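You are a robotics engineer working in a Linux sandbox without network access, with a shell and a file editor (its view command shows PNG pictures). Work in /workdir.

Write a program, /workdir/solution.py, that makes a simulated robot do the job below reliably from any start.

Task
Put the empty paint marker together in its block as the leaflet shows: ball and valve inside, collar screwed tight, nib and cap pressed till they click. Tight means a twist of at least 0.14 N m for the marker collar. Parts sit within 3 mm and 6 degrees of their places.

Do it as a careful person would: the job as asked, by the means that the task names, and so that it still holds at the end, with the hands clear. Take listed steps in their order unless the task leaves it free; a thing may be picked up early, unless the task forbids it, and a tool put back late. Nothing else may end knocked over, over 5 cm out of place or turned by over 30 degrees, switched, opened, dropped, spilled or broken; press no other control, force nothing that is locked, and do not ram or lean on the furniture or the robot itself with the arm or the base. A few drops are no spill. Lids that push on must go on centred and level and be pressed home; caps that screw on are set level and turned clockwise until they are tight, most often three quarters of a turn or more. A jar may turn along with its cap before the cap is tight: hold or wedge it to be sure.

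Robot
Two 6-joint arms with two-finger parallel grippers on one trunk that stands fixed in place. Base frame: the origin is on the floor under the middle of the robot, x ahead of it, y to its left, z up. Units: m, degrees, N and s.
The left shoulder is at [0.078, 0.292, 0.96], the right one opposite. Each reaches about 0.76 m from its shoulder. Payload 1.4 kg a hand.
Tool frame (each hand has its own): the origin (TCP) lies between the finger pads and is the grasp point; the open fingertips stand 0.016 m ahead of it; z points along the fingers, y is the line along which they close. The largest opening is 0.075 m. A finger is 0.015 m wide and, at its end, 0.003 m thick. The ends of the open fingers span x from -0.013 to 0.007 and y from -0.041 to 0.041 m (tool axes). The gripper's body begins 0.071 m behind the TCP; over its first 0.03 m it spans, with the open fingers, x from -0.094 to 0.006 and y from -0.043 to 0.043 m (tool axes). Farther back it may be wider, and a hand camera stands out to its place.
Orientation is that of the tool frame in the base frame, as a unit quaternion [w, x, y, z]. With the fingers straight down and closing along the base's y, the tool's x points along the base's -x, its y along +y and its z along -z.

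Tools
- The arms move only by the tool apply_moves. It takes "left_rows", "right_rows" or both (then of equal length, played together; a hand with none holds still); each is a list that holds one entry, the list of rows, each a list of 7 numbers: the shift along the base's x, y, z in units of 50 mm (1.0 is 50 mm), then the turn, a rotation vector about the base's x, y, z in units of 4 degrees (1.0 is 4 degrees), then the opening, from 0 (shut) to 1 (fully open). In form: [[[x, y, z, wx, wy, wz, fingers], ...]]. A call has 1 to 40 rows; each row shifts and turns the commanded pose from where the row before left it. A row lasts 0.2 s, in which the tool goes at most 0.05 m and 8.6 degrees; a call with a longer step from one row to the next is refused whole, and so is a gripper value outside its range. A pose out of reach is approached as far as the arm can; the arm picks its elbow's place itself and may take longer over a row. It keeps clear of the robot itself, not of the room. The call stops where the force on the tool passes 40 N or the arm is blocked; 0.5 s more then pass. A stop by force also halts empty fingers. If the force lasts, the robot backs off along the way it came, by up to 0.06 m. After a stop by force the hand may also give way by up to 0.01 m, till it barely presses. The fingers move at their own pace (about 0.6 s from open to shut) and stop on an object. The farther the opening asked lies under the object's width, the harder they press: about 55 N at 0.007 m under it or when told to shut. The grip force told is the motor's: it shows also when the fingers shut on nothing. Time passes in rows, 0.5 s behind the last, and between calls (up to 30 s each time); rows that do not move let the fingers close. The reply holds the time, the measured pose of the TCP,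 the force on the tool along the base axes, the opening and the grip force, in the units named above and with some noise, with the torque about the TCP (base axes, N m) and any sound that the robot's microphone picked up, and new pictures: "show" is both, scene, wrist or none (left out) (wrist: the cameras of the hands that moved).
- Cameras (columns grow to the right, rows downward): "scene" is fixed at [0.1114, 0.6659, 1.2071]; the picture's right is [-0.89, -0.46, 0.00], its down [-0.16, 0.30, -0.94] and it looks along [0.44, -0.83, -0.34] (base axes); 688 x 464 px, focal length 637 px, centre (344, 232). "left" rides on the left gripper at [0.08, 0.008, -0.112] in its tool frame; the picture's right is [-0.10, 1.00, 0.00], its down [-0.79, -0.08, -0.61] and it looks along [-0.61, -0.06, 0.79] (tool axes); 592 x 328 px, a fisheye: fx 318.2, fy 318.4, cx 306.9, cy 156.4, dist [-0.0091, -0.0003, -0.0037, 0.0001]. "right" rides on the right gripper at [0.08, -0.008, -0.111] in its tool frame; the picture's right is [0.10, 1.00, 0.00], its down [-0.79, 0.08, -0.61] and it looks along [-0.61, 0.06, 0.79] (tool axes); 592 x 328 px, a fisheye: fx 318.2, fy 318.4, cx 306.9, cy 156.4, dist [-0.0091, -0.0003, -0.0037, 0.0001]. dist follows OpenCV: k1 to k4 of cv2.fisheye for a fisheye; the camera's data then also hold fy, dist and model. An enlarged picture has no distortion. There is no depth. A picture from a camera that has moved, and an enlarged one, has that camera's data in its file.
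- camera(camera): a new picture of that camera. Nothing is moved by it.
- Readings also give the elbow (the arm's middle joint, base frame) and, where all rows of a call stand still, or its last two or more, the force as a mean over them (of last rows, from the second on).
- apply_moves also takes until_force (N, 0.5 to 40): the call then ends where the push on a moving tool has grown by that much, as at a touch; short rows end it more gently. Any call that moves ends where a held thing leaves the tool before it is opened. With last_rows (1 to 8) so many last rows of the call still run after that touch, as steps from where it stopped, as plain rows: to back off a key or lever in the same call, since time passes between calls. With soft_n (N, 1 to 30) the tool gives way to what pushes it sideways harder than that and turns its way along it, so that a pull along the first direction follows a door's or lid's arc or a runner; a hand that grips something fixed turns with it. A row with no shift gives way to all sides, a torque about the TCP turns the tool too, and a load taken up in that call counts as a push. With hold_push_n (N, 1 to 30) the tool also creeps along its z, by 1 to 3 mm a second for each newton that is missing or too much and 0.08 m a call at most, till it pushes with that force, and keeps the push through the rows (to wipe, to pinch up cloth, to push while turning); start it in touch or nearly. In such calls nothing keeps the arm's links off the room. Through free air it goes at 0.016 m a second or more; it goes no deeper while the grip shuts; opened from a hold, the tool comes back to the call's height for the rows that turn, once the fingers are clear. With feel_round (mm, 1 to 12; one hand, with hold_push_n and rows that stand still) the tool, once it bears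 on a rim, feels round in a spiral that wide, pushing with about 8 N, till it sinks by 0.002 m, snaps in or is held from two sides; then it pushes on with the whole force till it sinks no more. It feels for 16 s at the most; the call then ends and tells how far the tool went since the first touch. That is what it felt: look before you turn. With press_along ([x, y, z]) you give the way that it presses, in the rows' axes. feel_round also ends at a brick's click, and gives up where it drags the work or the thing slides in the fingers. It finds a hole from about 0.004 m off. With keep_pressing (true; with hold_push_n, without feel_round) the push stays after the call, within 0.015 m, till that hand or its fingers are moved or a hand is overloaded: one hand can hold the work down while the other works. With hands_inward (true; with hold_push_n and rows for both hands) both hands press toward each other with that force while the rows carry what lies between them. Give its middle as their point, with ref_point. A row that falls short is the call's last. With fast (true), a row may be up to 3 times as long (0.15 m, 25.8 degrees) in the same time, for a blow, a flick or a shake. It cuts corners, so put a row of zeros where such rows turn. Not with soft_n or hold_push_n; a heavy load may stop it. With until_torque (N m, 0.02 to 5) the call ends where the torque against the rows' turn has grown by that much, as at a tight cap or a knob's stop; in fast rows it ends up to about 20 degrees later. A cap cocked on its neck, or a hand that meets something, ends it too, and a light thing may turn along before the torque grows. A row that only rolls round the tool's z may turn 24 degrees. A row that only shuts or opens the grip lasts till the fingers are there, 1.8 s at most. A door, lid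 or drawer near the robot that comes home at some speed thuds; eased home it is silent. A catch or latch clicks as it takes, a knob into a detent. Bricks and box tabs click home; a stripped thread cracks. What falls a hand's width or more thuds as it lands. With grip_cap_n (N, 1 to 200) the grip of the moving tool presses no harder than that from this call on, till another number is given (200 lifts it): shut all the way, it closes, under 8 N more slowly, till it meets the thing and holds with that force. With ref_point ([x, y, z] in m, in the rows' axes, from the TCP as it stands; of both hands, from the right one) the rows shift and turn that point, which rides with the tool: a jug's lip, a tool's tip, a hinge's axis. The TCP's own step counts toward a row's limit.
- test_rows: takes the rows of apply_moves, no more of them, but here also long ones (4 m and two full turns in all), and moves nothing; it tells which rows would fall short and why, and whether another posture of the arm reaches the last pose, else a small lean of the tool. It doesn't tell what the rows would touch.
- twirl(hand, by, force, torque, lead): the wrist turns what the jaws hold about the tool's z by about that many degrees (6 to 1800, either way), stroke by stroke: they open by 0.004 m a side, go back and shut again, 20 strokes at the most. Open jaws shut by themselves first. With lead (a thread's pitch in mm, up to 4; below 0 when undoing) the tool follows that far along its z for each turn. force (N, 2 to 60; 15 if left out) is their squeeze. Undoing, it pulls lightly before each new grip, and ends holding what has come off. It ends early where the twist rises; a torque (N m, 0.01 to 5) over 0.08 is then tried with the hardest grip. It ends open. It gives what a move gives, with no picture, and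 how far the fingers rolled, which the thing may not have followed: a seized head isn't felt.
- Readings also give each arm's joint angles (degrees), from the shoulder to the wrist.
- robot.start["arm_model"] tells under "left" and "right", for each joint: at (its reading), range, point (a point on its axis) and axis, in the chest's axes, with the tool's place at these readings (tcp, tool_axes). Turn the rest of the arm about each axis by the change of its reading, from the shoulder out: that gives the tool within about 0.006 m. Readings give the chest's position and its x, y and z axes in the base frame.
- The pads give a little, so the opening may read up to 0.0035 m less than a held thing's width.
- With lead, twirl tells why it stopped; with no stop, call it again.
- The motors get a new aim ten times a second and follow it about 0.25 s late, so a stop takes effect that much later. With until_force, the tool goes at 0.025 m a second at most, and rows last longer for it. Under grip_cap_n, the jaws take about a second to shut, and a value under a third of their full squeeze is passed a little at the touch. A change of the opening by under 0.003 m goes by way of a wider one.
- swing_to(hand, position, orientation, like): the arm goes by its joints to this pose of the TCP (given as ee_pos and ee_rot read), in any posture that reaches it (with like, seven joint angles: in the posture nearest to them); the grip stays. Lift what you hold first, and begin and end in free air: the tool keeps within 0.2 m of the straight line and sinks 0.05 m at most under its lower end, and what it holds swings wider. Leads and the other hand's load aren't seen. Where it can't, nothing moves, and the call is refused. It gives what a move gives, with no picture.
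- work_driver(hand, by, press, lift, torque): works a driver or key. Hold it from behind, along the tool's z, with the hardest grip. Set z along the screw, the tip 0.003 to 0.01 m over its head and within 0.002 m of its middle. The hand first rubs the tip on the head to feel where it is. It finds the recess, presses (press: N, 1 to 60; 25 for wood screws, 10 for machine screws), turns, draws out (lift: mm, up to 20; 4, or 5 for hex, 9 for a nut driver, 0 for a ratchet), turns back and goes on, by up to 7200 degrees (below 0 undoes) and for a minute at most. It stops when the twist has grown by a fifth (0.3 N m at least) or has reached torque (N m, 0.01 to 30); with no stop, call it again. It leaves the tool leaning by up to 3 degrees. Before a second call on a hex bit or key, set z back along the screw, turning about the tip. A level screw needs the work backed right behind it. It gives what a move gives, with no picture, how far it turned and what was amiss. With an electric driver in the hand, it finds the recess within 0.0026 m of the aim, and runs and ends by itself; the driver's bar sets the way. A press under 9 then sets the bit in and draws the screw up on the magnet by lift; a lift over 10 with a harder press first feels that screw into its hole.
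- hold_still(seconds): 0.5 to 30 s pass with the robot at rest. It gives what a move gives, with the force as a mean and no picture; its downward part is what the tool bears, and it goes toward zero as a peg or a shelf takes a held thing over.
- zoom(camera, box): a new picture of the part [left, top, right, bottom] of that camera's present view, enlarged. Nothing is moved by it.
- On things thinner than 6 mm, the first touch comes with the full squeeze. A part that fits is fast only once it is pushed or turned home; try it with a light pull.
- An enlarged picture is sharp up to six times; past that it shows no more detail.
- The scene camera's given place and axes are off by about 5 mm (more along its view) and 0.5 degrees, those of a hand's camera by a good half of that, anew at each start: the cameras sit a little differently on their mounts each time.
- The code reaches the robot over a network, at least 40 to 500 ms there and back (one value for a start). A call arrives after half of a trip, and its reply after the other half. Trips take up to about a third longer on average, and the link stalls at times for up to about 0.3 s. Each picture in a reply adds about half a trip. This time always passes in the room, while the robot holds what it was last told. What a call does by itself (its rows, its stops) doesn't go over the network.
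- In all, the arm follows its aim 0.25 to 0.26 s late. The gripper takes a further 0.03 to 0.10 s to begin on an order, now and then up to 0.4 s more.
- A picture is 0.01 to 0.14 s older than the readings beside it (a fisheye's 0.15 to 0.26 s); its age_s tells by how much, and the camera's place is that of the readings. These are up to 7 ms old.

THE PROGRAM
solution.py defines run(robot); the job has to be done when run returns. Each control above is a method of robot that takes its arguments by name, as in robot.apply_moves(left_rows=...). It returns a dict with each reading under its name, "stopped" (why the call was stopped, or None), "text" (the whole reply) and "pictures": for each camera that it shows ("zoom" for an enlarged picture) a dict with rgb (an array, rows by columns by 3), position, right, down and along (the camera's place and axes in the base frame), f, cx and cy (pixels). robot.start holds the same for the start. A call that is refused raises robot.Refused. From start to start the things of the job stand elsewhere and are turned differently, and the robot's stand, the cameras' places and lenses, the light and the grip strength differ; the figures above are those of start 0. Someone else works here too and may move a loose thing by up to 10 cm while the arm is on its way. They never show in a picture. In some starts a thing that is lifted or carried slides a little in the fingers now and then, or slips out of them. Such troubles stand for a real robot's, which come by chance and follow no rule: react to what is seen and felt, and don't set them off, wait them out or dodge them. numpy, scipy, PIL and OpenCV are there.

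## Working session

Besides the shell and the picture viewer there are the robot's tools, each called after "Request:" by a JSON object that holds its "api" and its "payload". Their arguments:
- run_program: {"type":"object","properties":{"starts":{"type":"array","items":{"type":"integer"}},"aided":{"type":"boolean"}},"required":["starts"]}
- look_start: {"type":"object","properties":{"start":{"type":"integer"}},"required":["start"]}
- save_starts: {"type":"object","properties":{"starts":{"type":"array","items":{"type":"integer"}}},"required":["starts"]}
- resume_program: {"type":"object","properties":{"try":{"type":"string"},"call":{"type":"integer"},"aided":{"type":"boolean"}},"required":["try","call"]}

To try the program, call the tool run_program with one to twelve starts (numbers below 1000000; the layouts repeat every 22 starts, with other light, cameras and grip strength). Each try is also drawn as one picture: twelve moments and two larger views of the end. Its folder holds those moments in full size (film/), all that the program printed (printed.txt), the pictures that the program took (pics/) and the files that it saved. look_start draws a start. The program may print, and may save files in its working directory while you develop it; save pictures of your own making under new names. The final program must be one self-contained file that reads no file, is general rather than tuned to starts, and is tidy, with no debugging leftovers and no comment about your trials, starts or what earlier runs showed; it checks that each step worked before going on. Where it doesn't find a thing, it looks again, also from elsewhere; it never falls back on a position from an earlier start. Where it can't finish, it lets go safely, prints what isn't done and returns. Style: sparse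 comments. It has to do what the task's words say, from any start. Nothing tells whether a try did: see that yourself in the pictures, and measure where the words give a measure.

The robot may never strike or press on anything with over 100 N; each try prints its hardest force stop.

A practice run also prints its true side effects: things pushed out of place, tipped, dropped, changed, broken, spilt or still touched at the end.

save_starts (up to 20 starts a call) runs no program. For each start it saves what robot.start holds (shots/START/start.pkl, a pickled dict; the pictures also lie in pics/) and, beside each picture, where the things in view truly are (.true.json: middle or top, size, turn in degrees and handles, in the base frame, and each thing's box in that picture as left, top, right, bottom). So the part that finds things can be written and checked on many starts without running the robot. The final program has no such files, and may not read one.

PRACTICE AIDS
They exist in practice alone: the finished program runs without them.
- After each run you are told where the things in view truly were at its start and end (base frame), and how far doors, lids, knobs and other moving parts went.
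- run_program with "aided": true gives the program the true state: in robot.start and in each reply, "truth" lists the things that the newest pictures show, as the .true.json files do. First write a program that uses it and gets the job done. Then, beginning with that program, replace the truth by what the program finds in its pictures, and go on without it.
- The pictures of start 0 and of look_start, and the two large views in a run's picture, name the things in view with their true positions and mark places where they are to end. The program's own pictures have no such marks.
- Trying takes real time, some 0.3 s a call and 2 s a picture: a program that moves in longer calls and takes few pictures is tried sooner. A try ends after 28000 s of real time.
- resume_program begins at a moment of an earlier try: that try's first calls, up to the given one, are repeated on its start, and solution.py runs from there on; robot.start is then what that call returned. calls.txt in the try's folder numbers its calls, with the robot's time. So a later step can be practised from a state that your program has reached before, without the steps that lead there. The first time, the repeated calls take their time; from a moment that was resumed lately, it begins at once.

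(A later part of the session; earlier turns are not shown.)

```bash
cd /workdir && cat dev/bench.py dev/survey.py
```

```text
# ---------------------------------------------------------------- the bench: looking and moving about

HOME = np.array([-8, 5, 80, 70, 90, 0]) * DEG
BERTH = np.array([0.02, 0.058, 0.035])


def tool_axes(azimuth, tilt):
    """Fingers down, then raised by tilt toward the azimuth, the camera underneath."""
    return rot(azimuth * UP) @ rot([0, math.pi - tilt, 0])


def bearing(v):
    return math.atan2(v[1], v[0])


def wrap(angle, period=2 * math.pi):
    return (angle + period / 2) % period - period / 2


def spacing(a, b):
    """The least distance between two sets of spheres, told up to 0.04 m."""
    for _ in range(2):
        low, high = (b[:, :3] - b[:, 3:]).min(0), (b[:, :3] + b[:, 3:]).max(0)
        a, b = b, a[np.maximum(low - a[:, :3], a[:, :3] - high).max(1) - a[:, 3] < 0.04]
        if not len(b):
            return 0.04
    return min(0.04, (cdist(a[:, :3], b[:, :3]) - a[:, 3:] - b[:, 3]).min())


class Bench:
    def __init__(self, robot):
        self.robot = robot
        self.lenses = robot.start['pictures']
        self.arms = left, right = Arm(robot, 'left'), Arm(robot, 'right')
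        left.mate, right.mate = right, left
        self.scene = camera_pose(robot.start['pictures']['scene'])
        self.board = self.barrel = self.leaflet = None
        self.table = min(arm.pose()[2, 3] for arm in self.arms) - 0.07
        self.scene_doubt = np.eye(6) * 1e-4
        self.places, self.fitted = {}, {}

    def base(self, part):
        return self.barrel @ self.fitted[part.base] if part.base else self.barrel

    def bodies(self, without=()):
        fixed = [(BOARD, self.board), (BARREL, self.barrel), (LEAFLET, self.leaflet)]
        parts = [*self.places.items()] + [(part, self.barrel @ T) for part, T in self.fitted.items()]
        loose = [(part.shape, T) for part, T in parts if part not in without]
        return [(shape, T) for shape, T in fixed + loose if T is not None and shape not in without]

    def obstacles(self, arm, without=(), partner=True):
        """A function that tells how far an arm's spheres stay from things, from the surfaces and from the other arm."""
        solids = []
        for shape, T in self.bodies(without) + [(STAND, np.eye(4))]:
            berth = {STAND: 0.012, LEAFLET: 0.002}.get(shape, 0.0)
            for k, (points, planes) in enumerate(zip(shape.pieces, shape.planes)):
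                points, normals = apply(T, points), planes[:, :3] @ T[:3, :3].T
                slab = int(shape is BOARD and k == 0)
                margin = np.array([0.0015, 0.0015, 0]) * slab
                offsets = planes[:, 3] - normals @ T[:3, 3] - np.abs(planes[:, :3]) @ margin
                solids.append((points.min(0) - margin, points.max(0) + margin, normals.T, offsets, berth, slab))
        low, high = (np.array([s[i] for s in solids]) for i in (0, 1))
        mate = arm.mate
        theirs = mate.spheres(mate.q, mate.opening, mate.load)

        def clearance(spheres):
            p, r = spheres[:, :3], spheres[:, 3]
            least = np.array([0.04, min(0.06, (p[:, 2] - r).min() - self.table), 0.1])
            boxes = np.maximum(low - p[:, None], p[:, None] - high).max(-1) - r[:, None]
            for (_, _, normals, offsets, berth, k), box in zip(solids, boxes.T):
                near = box < least[k] + berth
                if near.any():
                    inner = (p[near] @ normals + offsets).max(1) - r[near]
                    least[k] = min(least[k], np.maximum(inner, box[near]).min() - berth)
            if partner:
                least[2] = spacing(spheres, theirs)
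            return least
        return clearance

    def route(self, arm, goal, opening):
        """Joint waypoints of a way to a posture that keeps its distance from everything, or None."""
        clearance = self.obstacles(arm)
        ends = [(q, clearance(arm.spheres(q, opening, arm.load))) for q in (arm.q, goal)]
        slack = min(0.0, arm.slack(arm.q), arm.slack(goal)) - 1e-6

        def clear(q):
            need = np.min([BERTH] + [room + 0.03 * np.abs(q - end).max() for end, room in ends], 0)
            return arm.slack(q) > slack and (clearance(arm.spheres(q, opening, arm.load)) > 0.9 * need - 0.001).all()

        def stretch(a, b):
            steps = np.linspace(a, b, int(np.abs(a - b).max() / (2.5 * DEG)) + 2)
            n = sum(1 for _ in itertools.takewhile(clear, steps[1:]))
            return steps[n], n == len(steps) - 1

        def hints():
            yield from (goal, arm.q)
            for lift, back in ((0.04, 0), (0, 0.05), (0.08, 0.03), (0.03, 0.1), (0.15, 0.05)):
                for q, _ in ends:
                    T = arm.pose(q)
                    yield arm.reach(shifted(T, lift * UP - back * T[:3, 2]))
            rng = np.random.default_rng(1)
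            for _ in range(120):
                yield rng.dirichlet([0.5] * 3) @ [arm.q, goal, HOME] + rng.normal(size=6) * [12, 12, 18, 20, 20, 20] * DEG
                for tree in trees:
                    yield tree[rng.integers(len(tree))][-1] + rng.normal(size=6) * rng.integers(2, size=6) * 25 * DEG

        trees = [[arm.q]], [[goal]]
        for i, q in enumerate(hints()):
            if q is None:
                continue
            for tree in (trees[i % 2], trees[1 - i % 2]):
                branch = min(tree, key=lambda way: np.abs(way[-1] - q).sum())
                q, joined = stretch(branch[-1], q)
                tree.append(branch + [q])
            if joined:
                way, short = trees[0][-1] + trees[1][-1][-2::-1], []
                while len(way) > 1:
                    way = way[next(k for k in range(len(way) - 1, 0, -1) if k == 1 or stretch(way[0], way[k])[1]):]
                    short.append(way[0])
                return short
        return None

    def travel(self, arm, goal, opening=None):
        opening = arm.opening if opening is None or arm.load else opening
        way = self.route(arm, goal, max(opening, arm.opening))
        if way is None:
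            arm.shunned.append(goal)
            raise Trouble(f'no clear way for the {arm.name} arm')
        if not arm.load:
            arm.jaw = opening
        path = []
        for a, b in zip([arm.q] + way, way):
            span = max(np.abs(b - a).max() / (5 * DEG), math.dist(arm.pose(a)[:3, 3], arm.pose(b)[:3, 3]) / 0.022)
            if span > 0.01:
                path += [a + (b - a) * (1 - math.cos(t)) / 2 for t in np.linspace(0, math.pi, int(span) + 3)[1:]]
        if path:
            arm.follow(path)

    def go(self, arm, T, opening=None):
        q = arm.reach(T, 0.0)
        if q is None:
            raise Trouble(f'the {arm.name} arm cannot reach its goal')
        self.travel(arm, arm.joints(T, q), opening)

    def park(self, *arms):
        away = [arm for arm in arms if np.abs(arm.q - HOME).max() > 3 * DEG]
        if len(away) > 1 and not self.route(away[0], HOME, away[0].opening):
            away.reverse()
        for arm in away:
            self.travel(arm, HOME)

    def hidden(self, eye, target, without):
        """The share of a point's surroundings that other things hide from an eye."""
        spots = target + np.vstack([np.eye(3), -np.eye(3)[:2]]) * 0.012
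        return np.any([shape.hides(apply(inv(T), eye), apply(inv(T), spots), -0.001)
                       for shape, T in self.bodies(without) + [(STAND, np.eye(4))]], 0).mean()

    def vantages(self, arm, target, distance, pitch, azimuth, without):
        """Postures from which a hand's camera sees a point past its fingertips, the best first."""
        radial = bearing(target - arm.kin.point[0])
        wanted = radial if azimuth is None else azimuth
        options = []
        pitches, aim = (np.arange(15, 86, 10) * DEG, 21 * DEG) if pitch else ([0.0], 14 * DEG)
        for turn, p, d in itertools.product(np.arange(-120, 121, 15) * DEG, pitches, distance + np.array([0, 0.04, 0.09])):
            R = tool_axes(radial + turn, p - aim)
            T = frame(R, target - R @ (arm.mount[:3, 3] + d * np.array([-math.sin(aim), 0, math.cos(aim)])))
            q = arm.reach(T, 5 * DEG)
            if q is not None:
                cost = (wrap(radial + turn - wanted) / 0.7) ** 2 + ((p - pitch) / 0.35) ** 2 + (d - distance) / 0.06
                options.append((cost, len(options), q, T))
        clearance = self.obstacles(arm)
        scored = [(cost + 8 * self.hidden(apply(T, arm.mount[:3, 3]), target, without), i, q)
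                  for cost, i, q, T in sorted(options)[:60] if (clearance(arm.spheres(q, 0.0)) > BERTH).all()]
        return [q for _, _, q in sorted(scored)]

    def go_look(self, arm, target, distance, pitch, azimuth=None, without=()):
        for q in self.vantages(arm, target, distance, pitch, azimuth, without)[:4]:
            if self.route(arm, q, arm.opening):
                self.travel(arm, q, 0.0)
                return True
        return False

    def screens(self, own):
        out = [(STAND, np.eye(4), 0.01)]
        for arm in self.arms:
            out.append((hand_shape(round(arm.opening / MM)), arm.pose(), 0.0012 if arm is own else 0.002))
            if arm is not own:
                links = arm.spheres(arm.q, 0.0)
                shape = Shape()
                for ends in ((0, 3), (3, 8), (8, 9), (-1, -1), (-2, -7)):
                    shape.solid(np.vstack([links[i, :3] + links[i, 3] * BEADS for i in ends]) / MM)
                out.append((shape, np.eye(4), 0.0))
        return out

    def picture(self, arm, target=None, size=0.05, side=0):
        """An enlarged picture round a point or of one side, by a hand's camera or (arm None) the scene camera."""
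        name, C = (arm.name, arm.pose() @ arm.mount) if arm else ('scene', self.scene)
        lens = self.lenses[name]
        limit = np.array(lens['rgb'].shape[1::-1], float)
        middle, half = limit / 2 * (1 + side), limit[1] / 2
        if target is not None:
            local = apply(inv(C), target)
            off = math.hypot(*local[:2]) + 1e-9
            spread = math.atan2(off, local[2]) / off if arm else 1 / local[2]
            middle = np.array([lens['cx'], lens['cy']]) + lens['f'] * spread * local[:2]
            half = np.clip(lens['f'] * math.atan(size / np.linalg.norm(local)), limit[0] / 14, half)
        middle = np.clip(middle, half, limit - half)
        reply = self.robot.zoom(camera=name, box=[float(b) for b in (*(middle - half), *(middle + half))])
        self.arms[0].heard += str(reply.get('heard', ''))
        return View(reply['pictures']['zoom'], C, self.screens(arm))

    def overview(self):
        return View(self.robot.camera(camera='scene')['pictures']['scene'], self.scene, self.screens(None))

    def register(self, arm, view):
        """Fits a picture's camera pose to the board, and learns the arm's true pose from it."""
        C, H, S = arm.camera_model() if arm else (self.scene, None, self.scene_doubt)
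        view.pose = C
        ray = C[:3, :3] @ unit(np.r_[view.size / 2 - view.centre, view.f])
        lever = np.c_[np.eye(3), np.cross(np.eye(3), ray * (C[2, 3] - self.table) / max(-ray[2], 0.4)).T]
        spread = math.sqrt(np.linalg.eigvalsh(lever @ S @ lever.T)[-1]) + 0.0004
        fits = []
        for wide in (3, 6, 10):
            fits.append(fit_edges([(view, BOARD, lambda x: C @ inv(nudge(C, x)) @ self.board)], S, wide * spread,
                                  self.bodies(), 2 + (wide * spread > 0.005)))
            if fits[-1].support[0] > 0.75 or fits[-1].counts[0] < 60:
                break
        fit = max(fits, key=mean_support)
        trace('registered', arm, view, fit)
        if mean_support(fit) < 0.52:
            return False
        view.pose = nudge(C, fit.x)
        if arm:
            arm.correct(H, S, fit.x, fit.info)
        else:
            self.scene = view.pose
            self.scene_doubt = np.linalg.inv(np.linalg.inv(S) + fit.info) + np.eye(6) * 1e-8
        return True

    def anchor(self, arm, view):
        """Registers a picture whose pose is only roughly known."""
        seen, support = locate_board(view, self.board[2, 3] + np.arange(-0.03, 0.031, 0.015), bearing(self.board[:3, 0]))
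        if support < 0.6:
            return False
        true = self.board @ inv(seen) @ view.pose
        if arm:
            arm.doubt = np.diag(arm.BIAS ** 2)
            for _ in range(2):
                C, H, S = arm.camera_model()
                arm.correct(H, S, gap(C, true), np.zeros((6, 6)))
        else:
            self.scene, self.scene_doubt = true, np.eye(6) * 1e-4
        return self.register(arm, view)

    def look(self, arm, target=None, size=0.05):
        view = self.picture(arm, target, size)
        view.known = self.register(arm, view)
        return view

    def set_board(self, seen):
        self.board = level(*seen[:3, 3], bearing(seen[:3, 0]))
        self.barrel, self.table = self.board.copy(), seen[2, 3] - 0.018

    def find_fingers(self, arm):
        """Finds where the camera sits on the hand, from the fingers at three openings."""
        shots = []
        for opening in (75, 30, 10):
            arm.grip(opening * MM)
            view = self.picture(arm, apply(arm.pose(), (-0.01, 0, 0)), 0.06)
            view.pose, view.screens = arm.mount, []
            shots.append((view, finger_edges(opening)))
        for start in [np.zeros(3), *BEADS * 0.006]:
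            T = frame(None, start)
            for reach in (0.012, 0.004, 0.001):
                fit = fit_edges([(*shot, functools.partial(nudge, T)) for shot in shots], [0.005] * 3 + [0.002] * 3, reach)
                T = nudge(T, fit.x)
            if mean_support(fit) > 0.68:
                arm.mount = inv(T) @ arm.mount
                return True
        return False


# ---------------------------------------------------------------- getting to know the bench

class Scout:
    # Rounds of viewpoints: x and y on the board, distance, pitch, turn from straight ahead.
    STATIONS = (((-0.12, 0, 0.34, 28, -25), (0.12, 0, 0.34, 28, 25), (0, 0, 0.27, 58, 30), (0, 0, 0.27, 52, -30)),
                ((-0.16, -0.05, 0.32, 25, 20), (0.16, -0.05, 0.32, 25, -20), (0.1, 0.05, 0.27, 45, 0), (-0.1, 0.05, 0.27, 45, 0)),
                ((-0.2, 0, 0.4, 40, 0), (0, -0.14, 0.38, 18, 0), (0.2, 0, 0.4, 40, 0), (0, 0.06, 0.28, 20, 0)))

    def __init__(self, bench):
        self.bench, self.rounds, self.misses, self.usual = bench, 0, [], None

    def overviews(self):
        bench = self.bench
        yield None, bench.overview()
        bench.park(*bench.arms)
        yield None, bench.overview()
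        for arm, side in itertools.product(bench.arms, (-1, 1)):
            yield arm, bench.picture(arm, side=side)

    def find_furniture(self):
        bench = self.bench
        bench.board = bench.leaflet = None
        bench.places = {}
        for eye, view in self.overviews():
            seen, support = locate_board(view, np.arange(0.68, 0.85, 0.02))
            if support < 0.62:
                continue
            if bench.board is None:
                bench.set_board(seen)
            view.pose = bench.board @ inv(seen) @ view.pose
            leaflet, support = locate_leaflet(view, bench.table, bench.bodies())
            if support > 0.6:
                bench.leaflet = leaflet
                return
        raise Trouble('the board and its leaflet were not found')

    def track(self):
        """Follows the board and the leaflet if they have slid a little. Tells how well they fit the scene camera's picture."""
        bench, found = self.bench, []
        for shape, T in ((BOARD, bench.board), (LEAFLET, bench.leaflet)):
            view = bench.picture(None, apply(T, shape.pieces[0].mean(0)), 0.25)
            seen, fit = refine([view], shape, T, [0.004, 0.004, 1e-5, 1e-5, 1e-5, 0.02], (0.015, 0.003), bench.bodies())
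            found.append((seen if mean_support(fit) > 0.55 else T, mean_support(fit)))
        (board, bench.leaflet), supports = zip(*found)
        trace('note', 'track', gap(bench.board, board) * 1000, supports)
        bench.set_board(board)
        return np.array(supports)

    def panorama(self, eye):
        bench = self.bench
        view = bench.picture(eye, *([] if eye else [bench.board[:3, 3], 0.25]))
        if not (bench.register(eye, view) or bench.anchor(eye, view)):
            return []
        halves = [bench.picture(eye, side=side) if eye else bench.picture(None, apply(bench.board, (0.14 * side, 0, 0)), 0.2)
                  for side in (-1, 1)]
        for half in halves:
            half.pose = view.pose
        return halves

    def tour(self, arm):
        bench, views = self.bench, []
        bench.park(arm.mate)
        for x, y, distance, pitch, turn in self.STATIONS[self.rounds % len(self.STATIONS)]:
            target = apply(bench.board, (x, y, 0))
            azimuth = bearing(target - arm.kin.point[0]) + turn * DEG
            if bench.go_look(arm, target, distance, pitch * DEG, azimuth, without=[BOARD, BARREL, *PARTS]):
                views += self.panorama(arm)
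        return views

    def prepare(self):
        bench, views, self.usual = self.bench, [], None
        self.find_furniture()
        for arm in bench.arms:
            bench.park(arm.mate)
            for pitch, turn in ((35, 0), (20, 30), (45, -30)):
                bench.go_look(arm, bench.board[:3, 3], 0.42, pitch * DEG, bearing(bench.board[:3, 3] - arm.kin.point[0]) + turn * DEG)
                if bench.find_fingers(arm) and bench.anchor(arm, bench.picture(arm)):
                    break
            else:
                raise Trouble(f'the {arm.name} hand could not be placed by its camera')
            views += self.tour(arm)
        self.take_stock(views)
        self.usual = self.track()

    def take_stock(self, views):
        bench = self.bench
        bench.park(*bench.arms)
        views = views + self.panorama(None)
        bench.places = {}
        bench.leaflet = refine(views, LEAFLET, bench.leaflet, [0.01, 0.01, 0.001, 0.003, 0.003, 0.03], (0.012, 0.003), bench.bodies(), 14.0)[0]
        bench.places = detect(views, bench.board, bench.bodies(), [p for p in PARTS if p not in bench.fitted], self.misses)
        self.rounds += 1

    def search(self):
        self.take_stock([view for arm in self.bench.arms for view in self.tour(arm)])

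    def review(self):
        """Searches anew if the scene camera misses anything in its place."""
        bench = self.bench
        if self.usual is None:
            return self.prepare()
        bench.park(*bench.arms)
        if (self.track() < 0.6 * self.usual).any():
            return self.prepare()
        for part, T in bench.places.items():
            view = bench.picture(None, apply(T, part.middle))
            if view.sees(apply(T, part.shape.points), bench.bodies([part])).mean() > 0.7:
                support = rest_fit([view], part, T, bench.bodies(), (0.006, 0.002, 0.001))[1]
                trace('note', 'review', part.name, support)
                if support < 0.35:
                    return self.search()

    def inspect(self, part):
        """Looks at a part closely from two sides and, if it lies, along its length. Tells whether it is there."""
        bench, views = self.bench, []
        T = bench.places[part]
        arm = min(bench.arms, key=lambda a: math.dist(a.kin.point[0], T[:3, 3]))
        bench.park(arm.mate)
        radial = bearing(T[:3, 3] - arm.kin.point[0])

        def close_look(pitch, turn):
            middle = apply(T, part.middle)
            if bench.go_look(arm, middle, 0.2, pitch * DEG, radial + turn, without=[part]):
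                bench.look(arm)
                views.append(bench.look(arm, middle, 0.048))
                views[-1].tints = tints(views[-1], bench.board, bench.bodies([BOARD, *bench.places]))
            return sightings(views, bench.board, bench.bodies([part]), part, apply(inv(bench.board), middle))

        close_look(20, -0.6)
        found = close_look(45, 0.6)
        if found and abs(found[0].pose[2, 2]) < 0.9:
            T = found[0].pose
            found = close_look(58, wrap(bearing(T[:3, 2]) - radial, math.pi))
        trace('note', 'inspect', part.name, len(views), [np.r_[s.score, s.support, s.pose[2, 2]] for s in found[:3]])
        if found and found[0].support > 0.52 and found[0].score > 0.85:
            bench.places[part] = found[0].pose
            return True
        self.misses.append((part, apply(T, part.middle)))
        return False

    def locate(self, part):
        for searches in itertools.count():
            if part in self.bench.places and self.inspect(part):
                return self.bench.places[part]
            if searches == 2:
                raise Trouble(f'the {part.name} was not found')
            self.search()
```

```bash
cd /workdir && cat dev/plan.py dev/main.py dev/e15.py dev/dbg.py; cat dev/sum.sh; cat dev/build.sh
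```

```text
# ---------------------------------------------------------------- choosing grasps

Grasp = collections.namedtuple('Grasp', 'arm hold width gape away')
PINCHES = (((0, 0, 0.009), 0.0), ((0, 0, 0.0122), 1.0), ((0.0025, 0, 0.0125), 1.5), ((-0.003, 0, 0.0125), 1.5))
TIPS = (0, 0, 0.0105)
TURN_AT, TURN_GAPE = 0.13, 0.033


def holding(height, yaw, tilt, pinch=PINCHES[0][0]):
    """The tool's pose in the frame of a part that it pinches at that height."""
    return frame(tool_axes(yaw, tilt), height * UP) @ frame(None, -np.array(pinch))


def strain(arm, T):
    """A cost for the posture at a pose: small in the middle of the arm's reach, infinite outside."""
    q = arm.reach(T, 3 * DEG)
    if q is None:
        return math.inf
    failures = sum(np.abs(q - other).max() < 25 * DEG for other in arm.shunned)
    return (6 * DEG / arm.slack(q)) ** 2 + 0.3 * (q[4] - math.pi / 2) ** 2 + 0.15 * q[5] ** 2 + 2.5 * failures


def level_frame(part, T):
    """The same place, with a round part's x axis turned as far up as it goes."""
    if part is BALL:
        return frame(None, apply(T, part.waist * UP) - part.waist * UP)
    if part is NIB or abs(T[2, 2]) > 0.9:
        return T
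    y = unit(np.cross(T[:3, 2], UP))
    return frame(np.c_[np.cross(y, T[:3, 2]), y, T[:3, 2]], T[:3, 3])


def holds(part, T):
    """(cost, tool pose in the part's frame) of the grasps that leave the part's foot free."""
    base = inv(T) @ level_frame(part, T)
    for yaw, tilt, (pinch, cost) in itertools.product(range(0, 360, 90 if part is NIB else 15), range(-75, 96, 5), PINCHES):
        yield cost + ((tilt - 22) / 45) ** 2, base @ holding(part.waist, yaw * DEG, tilt * DEG, pinch)


def handles(part, T):
    """The same for the grasps that only serve to carry it elsewhere."""
    lying = abs(T[2, 2]) < 0.9
    ahead = bearing(T[:3, 2 * lying])
    heights = part.length / 2, part.waist, part.length / 5
    for yaw, skew, tilt, (pinch, cost) in itertools.product(range(0, 360, 90), (0, -10, 10), range(-40, 60, 6), PINCHES):
        endwise = lying and yaw % 180 > 0
        for height in heights[:1] if endwise else heights[part is COLLAR:]:
            tool = shifted(holding(0, ahead + (yaw + skew) * DEG, tilt * DEG, pinch), apply(T, height * UP))
            yield cost + 3 * endwise + abs(skew) / 5, inv(T) @ tool


def girth(part, hold):
    """How wide the part is between the pads."""
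    height = apply(hold, TIPS)[2]
    near = [p for p in part.shape.pieces if p[:, 2].min() - 0.006 < height < p[:, 2].max() + 0.006 or abs(hold[2, 1]) > 0.7]
    return float(np.ptp(np.vstack(near) @ hold[:3, 1]))


class Planner:
    def __init__(self, bench):
        self.bench = bench

    def way_in(self, arm, T, width, room):
        """The opening and the shift with which the hand can come to a grasp, and a cost for tightness."""
        def leeway(shift, gape):
            pose = shifted(T, shift)
            q = arm.reach(pose, 2 * DEG)
            if q is None:
                return 0.0
            spheres = arm.spheres(q, gape, pose=pose)
            spheres[:, 3] += np.clip(0.1 * (np.linalg.norm(spheres[:, :3] - T[:3, 3], axis=1) - 0.03), 0, 0.006)
            things, floor, _ = room(spheres)
            return things * (things > 0.0015 and floor > 0.0003)

        for spare in (0.016, 0.01, 0.006):
            gape = min(width + spare, FULL)
            there = leeway(np.zeros(3), gape)
            for way in (unit(UP - T[:3, 2]), UP, -T[:3, 2]) if there else ():
                away = 0.06 / max(way[2], 0.6) * way
                least = min(there, *(leeway(k * away, gape) for k in (0.18, 0.45, 1)))
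                if least:
                    return gape, away, 0.004 / min(least, 0.01) + (0.016 / spare - 1) * 1.5
        return None

    def best(self, options, check):
        """The cheapest of (cost, ...) options once check has added its own cost or refused."""
        best = math.inf, None
        for cost, *option in sorted(options, key=lambda o: o[0])[:1500]:
            if cost + 0.4 >= best[0]:
                break
            extra, result = check(*option) or (math.inf, None)
            best = min(best, (cost + extra, result), key=lambda b: b[0])
        return best

    def goals(self, part):
        """Poses in which the part enters the marker."""
        base = self.bench.base(part)
        return [base @ level(0, 0, part.entry, yaw * DEG) for yaw in range(0, 360, 180 if part is NIB else 15)]

    def delivery(self, arm, part, hold, room):
        def check(goal):
            least = 1.0
            for rise in (0, part.hover + 0.018, -min(part.entry - part.seat, part.waist)):
                q = arm.reach(shifted(goal @ hold, rise * UP), 2 * DEG)
                if q is None:
                    return None
                least = min(least, *room(arm.spheres(q, 0.04)))
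            return (0.008 / min(least, 0.02), goal) if least > 0.008 else None
        return self.best([(strain(arm, shifted(goal @ hold, 0.01 * UP)), goal) for goal in self.goals(part)], check)

    def usable(self, T, candidates):
        """Those grasps, for either arm, in which the hand points down and stays above the table."""
        hand = hand_spheres(30, 0)
        for cost, hold in candidates:
            tool = T @ hold
            if tool[2, 2] < -0.3 and abs(tool[2, 1]) < 0.6 and (apply(tool, hand[:, :3])[:, 2] - hand[:, 3]).min() > self.bench.table:
                yield from ((cost + 8 * tool[2, 1] ** 2, arm, hold) for arm in self.bench.arms)

    def deliverable(self, part, T):
        """The grasps on a part that rests like this with which it could be put in."""
        bench, known, options = self.bench, {}, []
        beside = {arm: bench.obstacles(arm, [part, BARREL, *bench.fitted], False) for arm in bench.arms}
        for cost, arm, hold in self.usable(T, holds(part, T)):
            key = arm, *hold[2, :3].round(2), *hold[0, :3].round(2) * (part is NIB)
            if key not in known:
                known[key] = self.delivery(arm, part, hold, beside[arm])[0]
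            if known[key] < math.inf:
                options.append((cost + known[key], arm, hold))
        return options

    def choose(self, part, T, options):
        """The cost of the best grasp among the options that the hand can get to, and that grasp."""
        rooms = {arm: self.bench.obstacles(arm, [part], False) for arm in self.bench.arms}

        def check(arm, hold):
            width = girth(part, hold)
            way = self.way_in(arm, T @ hold, width, rooms[arm])
            blind = self.bench.hidden(apply(T @ hold, arm.mount[:3, 3]), apply(T, part.middle), [part])
            return way and (way[2] + 4 * blind, Grasp(arm, hold, width, *way[:2]))
        return self.best([(cost + strain(arm, T @ hold), arm, hold) for cost, arm, hold in options], check)

    def free_spots(self, part):
        bench = self.bench
        room = bench.obstacles(bench.arms[0], [part], False)
        for x, y in itertools.product(np.arange(-0.32, 0.33, 0.04), (-0.16, -0.135, -0.11, -0.025, 0.025)):
            floor = floor_at(lattice(0.035, 0.035) + (x, y, 0))
            spot = apply(bench.board, (x, y, floor[0]))
            if np.ptp(floor) == 0 and room(np.array([[*spot, 0.03]]))[0] > 0.025:
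                yield spot

    def detour(self, part, T, onward):
        """A grasp on a part, a new place where one of the onward grasps is easy, and the way to set it down there."""
        carries = list(self.usable(T, handles(part, T)))
        anchor = np.r_[apply(T, part.middle)[:2], apply(T, part.shape.points)[:, 2].min()]
        places = [level(*spot, yaw * DEG) @ shifted(T, -anchor) for spot in self.free_spots(part) for yaw in range(0, 360, 20)]
        likely = sorted(onward, key=lambda o: o[0])[:20]
        firsts = [self.choose(part, T, [c for c in carries if c[1] is arm]) for arm in self.bench.arms]
        for _, grasp in sorted(firsts, key=lambda f: f[0]):
            def check(place):
                landing = self.choose(part, place, [(0, grasp.arm, grasp.hold)])[1]
                return landing and self.choose(part, place, likely)[1] and (0, (grasp, place, landing))
            options = [(strain(grasp.arm, place @ grasp.hold), place) for place in places] if grasp and likely else []
            options = [(0.5 * cost + min(c + strain(arm, place @ hold) for c, arm, hold in likely), place)
                       for cost, place in options if cost < math.inf]
            plan = self.best(options, check)[1]
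            if plan:
                return plan
        return None

    def postures(self, arm, poses, opening):
        """For each pose (cost, the arm's spheres), or None where it is out of reach or too near to something."""
        room = self.bench.obstacles(arm, [BARREL, *self.bench.fitted], False)
        for T in poses:
            cost = strain(arm, T)
            spheres = arm.spheres(arm.reach(T, 0), opening) if cost < 5 else None
            yield (cost, spheres) if cost < 5 and room(spheres).min() > 0.006 else None

    def twist(self):
        """Who holds the barrel and how, and who turns the collar: at which tilt, from which yaw to which."""
        barrel, yaws, options = self.bench.barrel, np.arange(-130, 131, 10) * DEG, []
        grips = [holding(height * MM, yaw * DEG, tilt * DEG, TIPS)
                 for height in (50, 62, 72) for yaw in range(0, 360, 6) for tilt in (-70, -62, -54, -47, 70, 77)]
        for turner in self.bench.arms:
            holder = turner.mate
            ahead = bearing(barrel[:3, 3] - turner.kin.point[0]) - bearing(barrel[:3, 0])
            turns = {tilt: list(self.postures(turner, [barrel @ holding(TURN_AT, ahead + y, tilt, TIPS) for y in yaws], TURN_GAPE))
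                     for tilt in np.array([-30, -15, 0, 15, 30, 45, 57, 68, 78]) * DEG}
            fronts = self.postures(holder, [barrel @ T for T in grips], 0.027)
            backs = self.postures(holder, [barrel @ shifted(T, -0.035 * T[:3, 2]) for T in grips], 0.042)
            for T, front, back in zip(grips, fronts, backs):
                for tilt, stances in turns.items() if front and back else ():
                    run = []
                    for yaw, stance in zip(ahead + yaws, stances):
                        room = spacing(stance[1], front[1]) if stance else 0
                        run = run[-11:] + [stance[0] + (0.02 / room) ** 2] if room > 0.007 else []
                        for n in range(3, len(run) + 1):
                            cost = 12 / (n - 1) + sum(run[-n:]) / n + 0.5 * front[0] + abs(tilt)
                            options.append((cost, holder, T, turner, tilt, yaw, yaw - (n - 1) * 10 * DEG))
        if not options:
            raise Trouble('found no way to hold the barrel while the collar is turned')
        trace('note', 'twist cost', min(o[0] for o in options))
        return min(options, key=lambda o: o[0])[1:]

    def pressing(self, part):
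        """The grasp on a part in the marker with which an arm gives way least as it presses down."""
        bench, options = self.bench, []
        T = bench.barrel @ bench.fitted[part]
        for arm, yaw, tilt in itertools.product(bench.arms, range(0, 360, 90 if part is NIB else 15), range(-30, 55, 3)):
            hold = holding(part.waist, yaw * DEG, tilt * DEG)
            q = arm.reach(T @ hold, 3 * DEG)
            if q is not None and arm.reach(shifted(T @ hold, 0.03 * UP), 4 * DEG) is not None:
                give = 25 * arm.effort(q, T[:3, 3]) / (10 * DEG)
                options.append((2 * give[3:] @ give[3:] + strain(arm, T @ hold), arm, hold, girth(part, hold)))
        rooms = {arm: bench.obstacles(arm, [BARREL, *bench.fitted], False) for arm in bench.arms}

        def check(arm, hold, width):
            if rooms[arm](arm.spheres(arm.reach(T @ hold, 0), width + 0.012)).min() > 0.01:
                return 0, Grasp(arm, hold, width, width + 0.012, 0.03 * UP)
        return self.best(options, check)[1]


def run(robot):
    job = Job(robot)
    steps = ['put the ball in', 'put the valve in', 'screw the collar on tight', 'press the nib in', 'press the cap on']
    for i, part in enumerate(PARTS):
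        if not job.persist(functools.partial(job.install, part)):
            print('Not done:', ', '.join(steps[i:]))
            return
    print('The marker is put together.' if job.persist(job.recover) else 'Not done: bring the hands clear')
import glob
RESUME=None
def run(robot):
    robot=Counter(robot); first=0
    if RESUME: J=restore(glob.glob('/workdir/runs/%s/ck_%s.pkl'%RESUME)[0],robot); first=int(RESUME[1][0])
    else: J=Job(robot)
    count=collections.Counter()
    def hook(name):
        f=getattr(Job,name)
        def g(self,*a):
            key=f'{i}{name[:3]}'; count[key]+=1
            checkpoint(key+str(count[key]),robot,self); return f(self,*a)
        setattr(Job,name,g)
    for n in ('put_in','screw','press'): hook(n)
    try:
        for i,part in list(enumerate(PARTS))[first:]:
            say('####',part.name,'cpu',int(time.process_time()))
            if not J.persist(functools.partial(J.install,part)): say('FAILED',part.name); print('FAILED',part.name); break
        else: say('DONE',J.persist(J.recover))
    except Exception:
        import traceback; say('CRASH',traceback.format_exc()); print('CRASH')
    pickle.dump(SENT,open('sent.pkl','wb'))

import pickle,time
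np.set_printoptions(precision=2,suppress=True,linewidth=200)
LOG=open('log.txt','w')
def say(*a): print(*a,file=LOG,flush=True)
def trace(kind,*a):
    if kind=='sent' and (x:=[l for l in a[1]['text'].split('\n') if not l.startswith(('left','right','chest','clock','stops so far'))]): say('REPLY',a[1]['clock'],x)
    if kind=='registered': say('reg',a[0] and a[0].name,a[2].support,a[2].counts,a[2].x*1000)
    if kind=='settled' and a[1]>5: say('settled',a[1],a[2]*1000)
N=[0]; SENT=[]
def draw(view,bodies,col=(0,255,0)):
    im=(255*(view.rgb/255.)**.7).astype(np.uint8)
    for s,T in bodies:
        for u in view.outline(s,T,bodies,6)[1]: cv2.circle(im,tuple(np.round(u).astype(int)),1,col,-1)
    return im
_trace=trace
def trace(kind,*a):
    if kind=='registered' and a[2].support[0]>.6 and np.abs(a[2].x[:3]).max()<.0015: return
    _trace(kind,*a)
    if kind=='sent': SENT.append((a[0].name,a[0].q,a[0].aim,a[0].force,a[0].torque,a[0].kin.jacobian(a[0].q)[1]))
    if kind=='note': say(*a)
    if kind=='trouble':
        import traceback; say('TROUBLE',a[0],[f.name for f in traceback.extract_tb(a[0].__traceback__)])
    if kind=='fitted':
        tag,views,shape,T0,T,fit=a; N[0]+=1
        say('fit',N[0],tag,gap(T0,T)*[1e3,1e3,1e3,57,57,57],fit.support,fit.counts)
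        cv2.imwrite(f'f{N[0]:03d}_{tag}.jpg',np.hstack([cv2.resize(draw(v,[(shape,T)]),(592,592))[::-1,::-1,::-1] for v in views]))
def from_truth(b,robot):
    TR={t['name']:t for t in robot.start['truth']}; B=TR['marker filling board']
    W=b.board@inv(level(*B['centre'][:2],.758,B['yaw']*DEG))
    for p in PARTS:
        t=[t for n,t in TR.items() if n.endswith(p.name)][0]
        b.places[p]=W@level(*t['centre'][:2],t['foot_top_z'][0],t['yaw']*DEG)
class Counter:
    def __init__(s,r,n=0): s.r=r; s.n=n; s.start=r.start; s.Refused=r.Refused; s.seen={}
    def __getattr__(s,k):
        def f(**kw):
            s.n+=1; out=getattr(s.r,k)(**kw); s.last=out
            if 'truth' in out: s.truth={t['name'].split()[-1]:t for t in out['truth']}; [s.seen.setdefault(k,[]).append(t) for k,t in s.truth.items()]
            return out
        return f
def _named(robot): return dict(robot=robot,**{k:v for k,v in globals().items() if isinstance(v,(Part,Shape,type)) and k[0].isupper() and getattr(v,'__module__',__name__)==__name__})
def checkpoint(name,robot,obj):
    ids={id(v):k for k,v in _named(robot).items()}
    class P(pickle.Pickler):
        def persistent_id(s,o): return ids.get(id(o))
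    with open(f'ck_{name}.pkl','wb') as f: P(f).dump((robot.n,obj))
    say('CHECKPOINT',name,robot.n)
def restore(path,robot):
    names=_named(robot)
    class U(pickle.Unpickler):
        def persistent_load(s,k): return names[k]
    n,obj=U(open(path,'rb')).load()
    if robot: robot.n=n
    return obj
def true(robot,*names):
    robot.zoom(camera='scene',box=[0,0,688,464])
    return {n:[robot.truth[n][k] for k in ('centre','yaw','tilt')] for n in names if n in robot.truth}
#!/bin/bash
cd /workdir; date; for d in $(ls -d runs/$1_* | sort -t t -k3 -n); do echo "== ${d#runs/} $(grep -E '^REPLY' $d/log.txt | sed -E "s/REPLY ([0-9]+)\.[0-9] /\1/; s/heard: //; s/'//g" | cut -c1-120 | xargs -d'\n') $(grep -E '^(FAILED|DONE)' $d/log.txt)"; grep -A1 -E "^TROUBLE" $d/log.txt | grep ^TROUBLE | sed "s/'attempt', 'install', 'g', //; s/'//g" | uniq -c | cut -c5-170; grep -A30 CRASH $d/log.txt | tail -8; done
#!/bin/bash
cd /workdir; cat dev/{kin,vis,shapes,find,parts,arm,bench,survey,plan,job,dbg,$1}.py > solution.py
```

```bash
cd /workdir && dev/sum.sh 031 | cut -c1-330; awk '/#### cap/{f=1} f' runs/031_start9/log.txt | grep -vE '^(reg|watch|fit|review|track)' | cut -c1-200 | head -90
```

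```text
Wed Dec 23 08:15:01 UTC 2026
== 031_start2 120[thud] 704[snap] 837[snap] DONE True
== 031_start5 138[thud] 1501[snap] 1737[snap] DONE True
  1 TROUBLE the collar does not run down its thread [screw]
  1 TROUBLE the nib is no longer where it was [put_in, fetch, pick, recheck]
== 031_start8 170[thud] 936[snap] 1073[snap] DONE True
== 031_start9 166[thud] 905[snap] FAILED cap
  1 TROUBLE the right hand does not get to its place [put_in, enter, aim, centre, settle]
  1 TROUBLE the right hand does not get to its place [put_in, fetch, pick, settle]
  4 TROUBLE the right hand does not get to its place [press, settle]
== 031_start11 126[thud] 687[snap] 820[snap] DONE True
== 031_start12 180[thud] 935[stopped in row 15 (right hand): the held thing left the tool; the commanded pose is now the measured one] 1280[snap] 1638[snap] DONE True
  1 TROUBLE the collar does not run down its thread [screw]
  1 TROUBLE the right arm was stopped: stopped in row 15 (right hand): the held thing left the tool; the commanded pose is now the measured one [screw, sweep, follow,
== 031_start13 126[thud] 424["stopped in row 34 (left hand): the arm was blocked (arm near the robots body); the commanded pose is now the measur 1036[snap] 1679[snap] DONE True
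  1 TROUBLE the left arm was stopped: stopped in row 34 (left hand): the arm was blocked (arm near the robots body); the commanded pose is now the measured one [put_i
  1 TROUBLE the left hand does not get to its place [put_in, enter, aim, centre, settle]
  1 TROUBLE the left hand does not get to its place [put_in, enter, centre, settle]
  1 TROUBLE the left hand does not get to its place [put_in, enter, aim, centre, settle]
== 031_start14 140[thud] 717[snap] 829[snap] DONE True
== 031_start15 175[thud] 811[snap] 979[snap] DONE True
== 031_start17 124[thud] 810[snap] 946[snap] DONE True
== 031_start18 141[thud] 703[snap] 816[snap] DONE True
== 031_start19 133[thud] 764[snap] 884[snap] DONE True
#### cap cpu 92
CHECKPOINT 4put1 514
inspect cap 3 [array([1.66, 0.7 , 0.02]), array([1.63, 0.67, 0.  ])]
cost 3.370433743952508
pick cap right [-0.91  0.   -0.42  0.04] (0.027599999992446188, 0.04359999999244619, array([ 0.01, -0.01,  0.06]))
gripped cap 0.0263 31.9
settled 23 [ -8.01  -4.5  -14.3  -13.94  18.3  -11.33]
TROUBLE the right hand does not get to its place ['attempt', 'install', 'g', 'put_in', 'enter', 'aim', 'centre', 'settle']
CHECKPOINT 4put2 588
inspect cap 3 [array([ 1.74,  0.78, -0.01]), array([ 1.6 ,  0.64, -0.  ])]
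cost inf
pick cap right [ 0.88 -0.    0.47  0.  ] (0.027599999999461198, 0.043599999999461195, array([ 0.01, -0.01,  0.06]))
gripped cap 0.0263 31.6
inspect cap 3 [array([ 1.77,  0.82, -0.01]), array([1.64, 0.69, 0.09])]
cost 3.9907172376362645
pick cap right [-0.94  0.   -0.34  0.04] (0.027562176538463413, 0.043562176538463414, array([0.01, 0.01, 0.06]))
settled 23 [  25.69   25.72  -80.77 -398.03 -276.38 -651.63]
TROUBLE the right hand does not get to its place ['attempt', 'install', 'g', 'put_in', 'fetch', 'pick', 'settle']
CHECKPOINT 4put3 669
inspect cap 3 [array([ 1.52,  0.65, -0.02]), array([1.31, 0.42, 0.04])]
cost 4.002233405769333
pick cap right [-0.94 -0.   -0.34  0.04] (0.027562222643683847, 0.04356222264368385, array([0.01, 0.01, 0.06]))
gripped cap 0.0266 31.8
settled 15 [  1.6    0.66   1.35   8.4  -43.21  -1.13]
settled 23 [  0.83   0.94   1.29  11.65 -63.57   4.13]
aimed [-0.92  0.34 -0.28]
settled 19 [  0.39  -0.8   -0.75  10.79 -50.38  -2.72]
aimed [-0.19  2.08  3.4 ]
settled 19 [  0.24   0.24  -0.62  17.87 -52.02   7.08]
aimed [-0.6  -0.3   2.54]
dip [-1.49 -0.66 -6.2 ] [-1.7 -0.8 -0.9]
lower [ 0.76 -0.91 -9.02] [ 1.1 -0.8 -0.6]
lower [  0.25  -2.43 -11.48] [-0.6  0.3 -0.1]
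lower [  0.64  -0.9  -14.71] [ 0.1  0.2 -0.9]
lower [  1.47  -0.22 -16.09] [0.9 0.1 0. ]
lower [  1.06  -1.32 -17.88] [ 0.4 -0.5 -0.8]
lower [  2.41  -1.15 -18.21] [0.4 0.2 0.5]
lower [  2.42  -0.82 -18.05] [-0.3  0.9 -0.4]
lower [  2.1   -1.42 -18.18] [-0.8  0.3 -0.7]
seated cap 1.0372231275162096 [11.63  0.27  5.04  0.33]
CHECKPOINT 4pre1 819
seated cap 1.2837103290224416 [-5.05 -0.02  4.02  0.23]
settled 23 [ -2.75  -2.25  -5.72   2.16 -21.23  -2.4 ]
TROUBLE the right hand does not get to its place ['attempt', 'install', 'g', 'press', 'settle']
CHECKPOINT 4pre2 854
seated cap 1.2655314976073444 [-0.51  0.08  5.39  0.27]
settled 23 [-2.44 -1.34 -6.45  0.26 -4.4  -0.81]
TROUBLE the right hand does not get to its place ['attempt', 'install', 'g', 'press', 'settle']
CHECKPOINT 4pre3 887
seated cap 1.303432695478196 [-3.15 -0.09  0.53  0.26]
settled 23 [-2.01 -1.41 -5.01 19.17 -8.05 -0.27]
TROUBLE the right hand does not get to its place ['attempt', 'install', 'g', 'press', 'settle']
CHECKPOINT 4pre4 920
seated cap 1.286285612475027 [-1.06  0.16  5.28  0.22]
settled 23 [ -1.4   -1.4   -5.76  -9.64 -21.16   0.7 ]
TROUBLE the right hand does not get to its place ['attempt', 'install', 'g', 'press', 'settle']
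FAILED cap
```

```bash
cd /workdir && cat dev/kin.py dev/sent.py; sed -n 1,60p dev/parts.py
```

```text
import collections
import functools
import itertools
import math

import cv2
import numpy as np
from scipy.spatial import ConvexHull
from scipy.spatial.distance import cdist
from scipy.spatial.transform import Rotation

UP = np.array([0.0, 0.0, 1.0])
DEG = math.pi / 180
MM = 0.001
FULL = 0.075


def unit(v):
    v = np.asarray(v, float)
    return v / (np.linalg.norm(v, axis=-1, keepdims=True) + 1e-12)


def rot(v):
    return cv2.Rodrigues(np.asarray(v, float))[0]


def rotvec(R):
    return Rotation.from_matrix(R).as_rotvec()


def frame(R=None, p=(0, 0, 0)):
    T = np.eye(4)
    if R is not None:
        T[:3, :3] = R
    T[:3, 3] = p
    return T


def inv(T):
    return frame(T[:3, :3].T, -T[:3, :3].T @ T[:3, 3])


def apply(T, pts):
    return np.asarray(pts, float) @ T[:3, :3].T + T[:3, 3]


def gap(A, B):
    """Shift and turn that lead from pose A to pose B."""
    return np.r_[B[:3, 3] - A[:3, 3], rotvec(B[:3, :3] @ A[:3, :3].T)]


def nudge(T, d):
    return frame(rot(d[3:]) @ T[:3, :3], T[:3, 3] + d[:3])


def shifted(T, d):
    return frame(None, d) @ T


class Kinematics:
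    JOINTS = [0, 1, 3, 4, 5, 6]

    def __init__(self, model, chest):
        j = self.JOINTS
        self.at = np.radians(model['at'])[j]
        self.low, self.high = np.radians(model['range'])[j].T
        self.point = np.array(model['point'])[j] + chest
        self.axis = unit(np.array(model['axis'])[j])
        u, _, vt = np.linalg.svd(np.array(model['tool_axes']).T)
        self.tool = frame(u @ vt, np.array(model['tcp']) + chest)
        p = self.point
        self.sense = np.sign(self.axis[0, 2])
        self.offset = np.linalg.norm((p[1] - p[0])[:2])
        self.upper, self.fore = np.linalg.norm(p[2] - p[1]), np.linalg.norm(p[3] - p[2])
        self.bend = math.acos((p[3] - p[2])[2] / self.fore) - self.at[1] - self.at[2]
        wrist = p[5] + self.axis[5] * ((p[4] - p[5]) @ self.axis[5])
        self.link = np.linalg.norm(wrist - p[3])
        self.wrist = apply(inv(self.tool), wrist)

    def links(self, q):
        T, out = np.eye(4), []
        for a, p, d in zip(self.axis, self.point, q - self.at):
            R = rot(a * d)
            T = T @ frame(R, p - R @ p)
            out.append(T)
        return np.array(out)

    def fk(self, q):
        return self.links(q)[-1] @ self.tool

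    def chain(self, q):
        L = self.links(q)
        axes = np.einsum('nij,nj->ni', L[:, :3, :3], self.axis)
        points = np.einsum('nij,nj->ni', L[:, :3, :3], self.point) + L[:, :3, 3]
        return L[-1] @ self.tool, axes, points

    def jacobian(self, q):
        T, axes, points = self.chain(q)
        return T, np.vstack([np.cross(axes, T[:3, 3] - points).T, axes.T])

    def rough_ik(self, T):
        w = apply(T, self.wrist)
        dx, dy = (w - self.point[0])[:2]
        yaw = math.atan2(dy, dx)
        R = rot(-yaw * UP) @ T[:3, :3]
        side = math.asin(np.clip(R[1, 2], -1, 1))
        pitch = math.atan2(R[0, 2], R[2, 2]) % (2 * math.pi)
        roll = math.atan2(R[1, 0], R[1, 1])
        r = math.hypot(dx, dy) - self.offset - self.link * math.sin(pitch)
        h = w[2] - self.point[1, 2] - self.link * math.cos(pitch)
        c = (r * r + h * h - self.upper ** 2 - self.fore ** 2) / (2 * self.upper * self.fore)
        if abs(c) >= 1:
            return None
        elbow = math.acos(c)
        q1 = math.atan2(r, h) - math.atan2(self.fore * math.sin(elbow), self.upper + self.fore * c)
        q2 = elbow - self.bend
        s = self.sense
        return np.array([s * yaw, q1, q2, pitch - q1 - q2, math.pi / 2 - s * side, s * roll])

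    def ik(self, T, q=None):
        q = self.rough_ik(T) if q is None else q
        if q is None:
            return None
        for _ in range(3):
            now, J = self.jacobian(q)
            q = q + np.linalg.solve(J.T @ J + 1e-7 * np.eye(6), J.T @ gap(now, T))
        return q


def read_pose(reply, hand):
    w, x, y, z = reply[hand + '_ee_rot']
    return frame(Rotation.from_quat([x, y, z, w]).as_matrix(), reply[hand + '_ee_pos'])


def read_joints(kin, reply, hand):
    """Joint angles, sharpened by the finer reading of the tool's pose."""
    q = np.radians(reply[hand + '_joint angles'])[kin.JOINTS]
    T, J = kin.jacobian(q)
    w = np.r_[[1 / 0.00012] * 3, [1 / (0.05 * DEG)] * 3]
    A = J * w[:, None]
    return q + np.linalg.solve(A.T @ A + np.eye(6) / (0.032 * DEG) ** 2, A.T @ (w * gap(T, read_pose(reply, hand))))
import pickle,sys,numpy as np
np.set_printoptions(precision=2,suppress=True,linewidth=200)
d='runs/'+sys.argv[1]
S=pickle.load(open(d+'/sent.pkl','rb'))
C=[l.split() for l in open(d+'/calls.txt') if 'apply_moves' in l][-len(S):]
for c,p,s in zip(C[1:],S,S[1:]):
    if int(sys.argv[2])<=int(c[0])<=int(sys.argv[3]): print(c[0],s[0][0],np.degrees(s[1]) if c[0]==sys.argv[2] else '','dq',np.degrees(s[1]-p[1]),'aim-q',np.degrees(s[2]-s[1]).round(1),s[3])


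# ---------------------------------------------------------------- finding the loose parts

Sighting = collections.namedtuple('Sighting', 'score support part pose')
PALE, DARK, ORANGE, KNOWN = range(4)
TINT = {BALL: PALE, VALVE: PALE, COLLAR: DARK, NIB: PALE, CAP: ORANGE}
RAYS = circle(1.0, 0.0, 24)[:, :2]


def ramp(x, low, high):
    return np.clip((x - low) / (high - low), 0, 1)


def tints(view, board, others):
    """Per pixel: whether something pale, dark or orange stands before the wood or the table, and whether that can be told."""
    log = np.log(view.soft + 12)
    tone = np.dstack([log[..., 0] - log[..., 1], log[..., 1] - log[..., 2], log.mean(-1)])
    covered = view.mask([(s, view.pose @ T) for s, T, _ in view.screens] + others + [(RING, board)])
    outline = cv2.blur(view.mask([(BOARD, board)]), (5, 5))
    known = (cv2.dilate(covered, np.ones((9, 9))) == 0) & (np.abs(outline - 0.5) > 0.49)
    known[[0, -1]] = known[:, [0, -1]] = False
    wood = known & (outline > 0.5)
    table = known & ~wood & (view.mask([(AROUND, board)]) > 0)
    usual = np.float32([0.18, 0.29, 0.27])
    if table.sum() > 8000:
        tone -= np.median(tone[table][::7], 0)
    elif wood.sum() > 8000:
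        tone -= np.median(tone[wood][::7], 0) - usual
    else:
        return np.zeros(known.shape + (4,), np.float32)
    red, yellow, light = cv2.split(tone)
    grain = np.median((red + yellow)[wood][::7]) if wood.sum() > 8000 else usual[:2].sum()
    plain = np.float32(table & (np.abs(red) + np.abs(yellow) < 0.05) & (np.abs(light) < 0.3))
    lighter = light - cv2.blur(light * plain, (71, 71)) / (cv2.blur(plain, (71, 71)) + 0.02)
    odd = np.where(wood, ramp(grain - red - yellow, 0.06, 0.15),
                   np.maximum(ramp(red + yellow, 0.07, 0.14) * ramp(lighter, -0.45, -0.2), ramp(lighter, 0.06, 0.16)))
    orange = ramp(red, 0.4, 0.6)
    sunk = cv2.morphologyEx(light, cv2.MORPH_BLACKHAT, np.ones((int(0.06 * view.scale(board[:3, 3])) | 1,) * 2))
    dark = np.maximum(ramp(np.minimum(sunk, -lighter), 0.2, 0.65) * ramp(red + yellow, 0.3, 0.2), ramp(-light, 0.6, 0.9)) * (1 - orange)
    large = cv2.morphologyEx(orange, cv2.MORPH_OPEN, np.ones((int(0.009 * view.scale(board[:3, 3])) + 1,) * 2))
    return np.float32(np.dstack([np.maximum(odd, orange) * (1 - large) * (1 - dark), dark, orange, known]) * known[..., None])


def remoteness(points):
    return np.maximum(np.abs(points[..., :2]) - [0.26, 0.14], 0).max(-1)


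def floor_at(points):
    """The height of the board or table under points given in the board's frame."""
    return np.where((np.abs(points[..., :2]) < [0.2005, 0.0655]).all(-1), 0.0, -0.018)


@functools.lru_cache(maxsize=None)
def stances(part):
    """The ways in which a part can rest, its middle over the origin: (how unlikely, its poses for each yaw)."""
    if part is BALL:
        return [(0.0, np.eye(4)[None])]
    lying = rot([0, part.lean, 0])
    ways = [(0.0, np.eye(3), 180 if part is NIB else 1), (0.0, lying, 360)]
```

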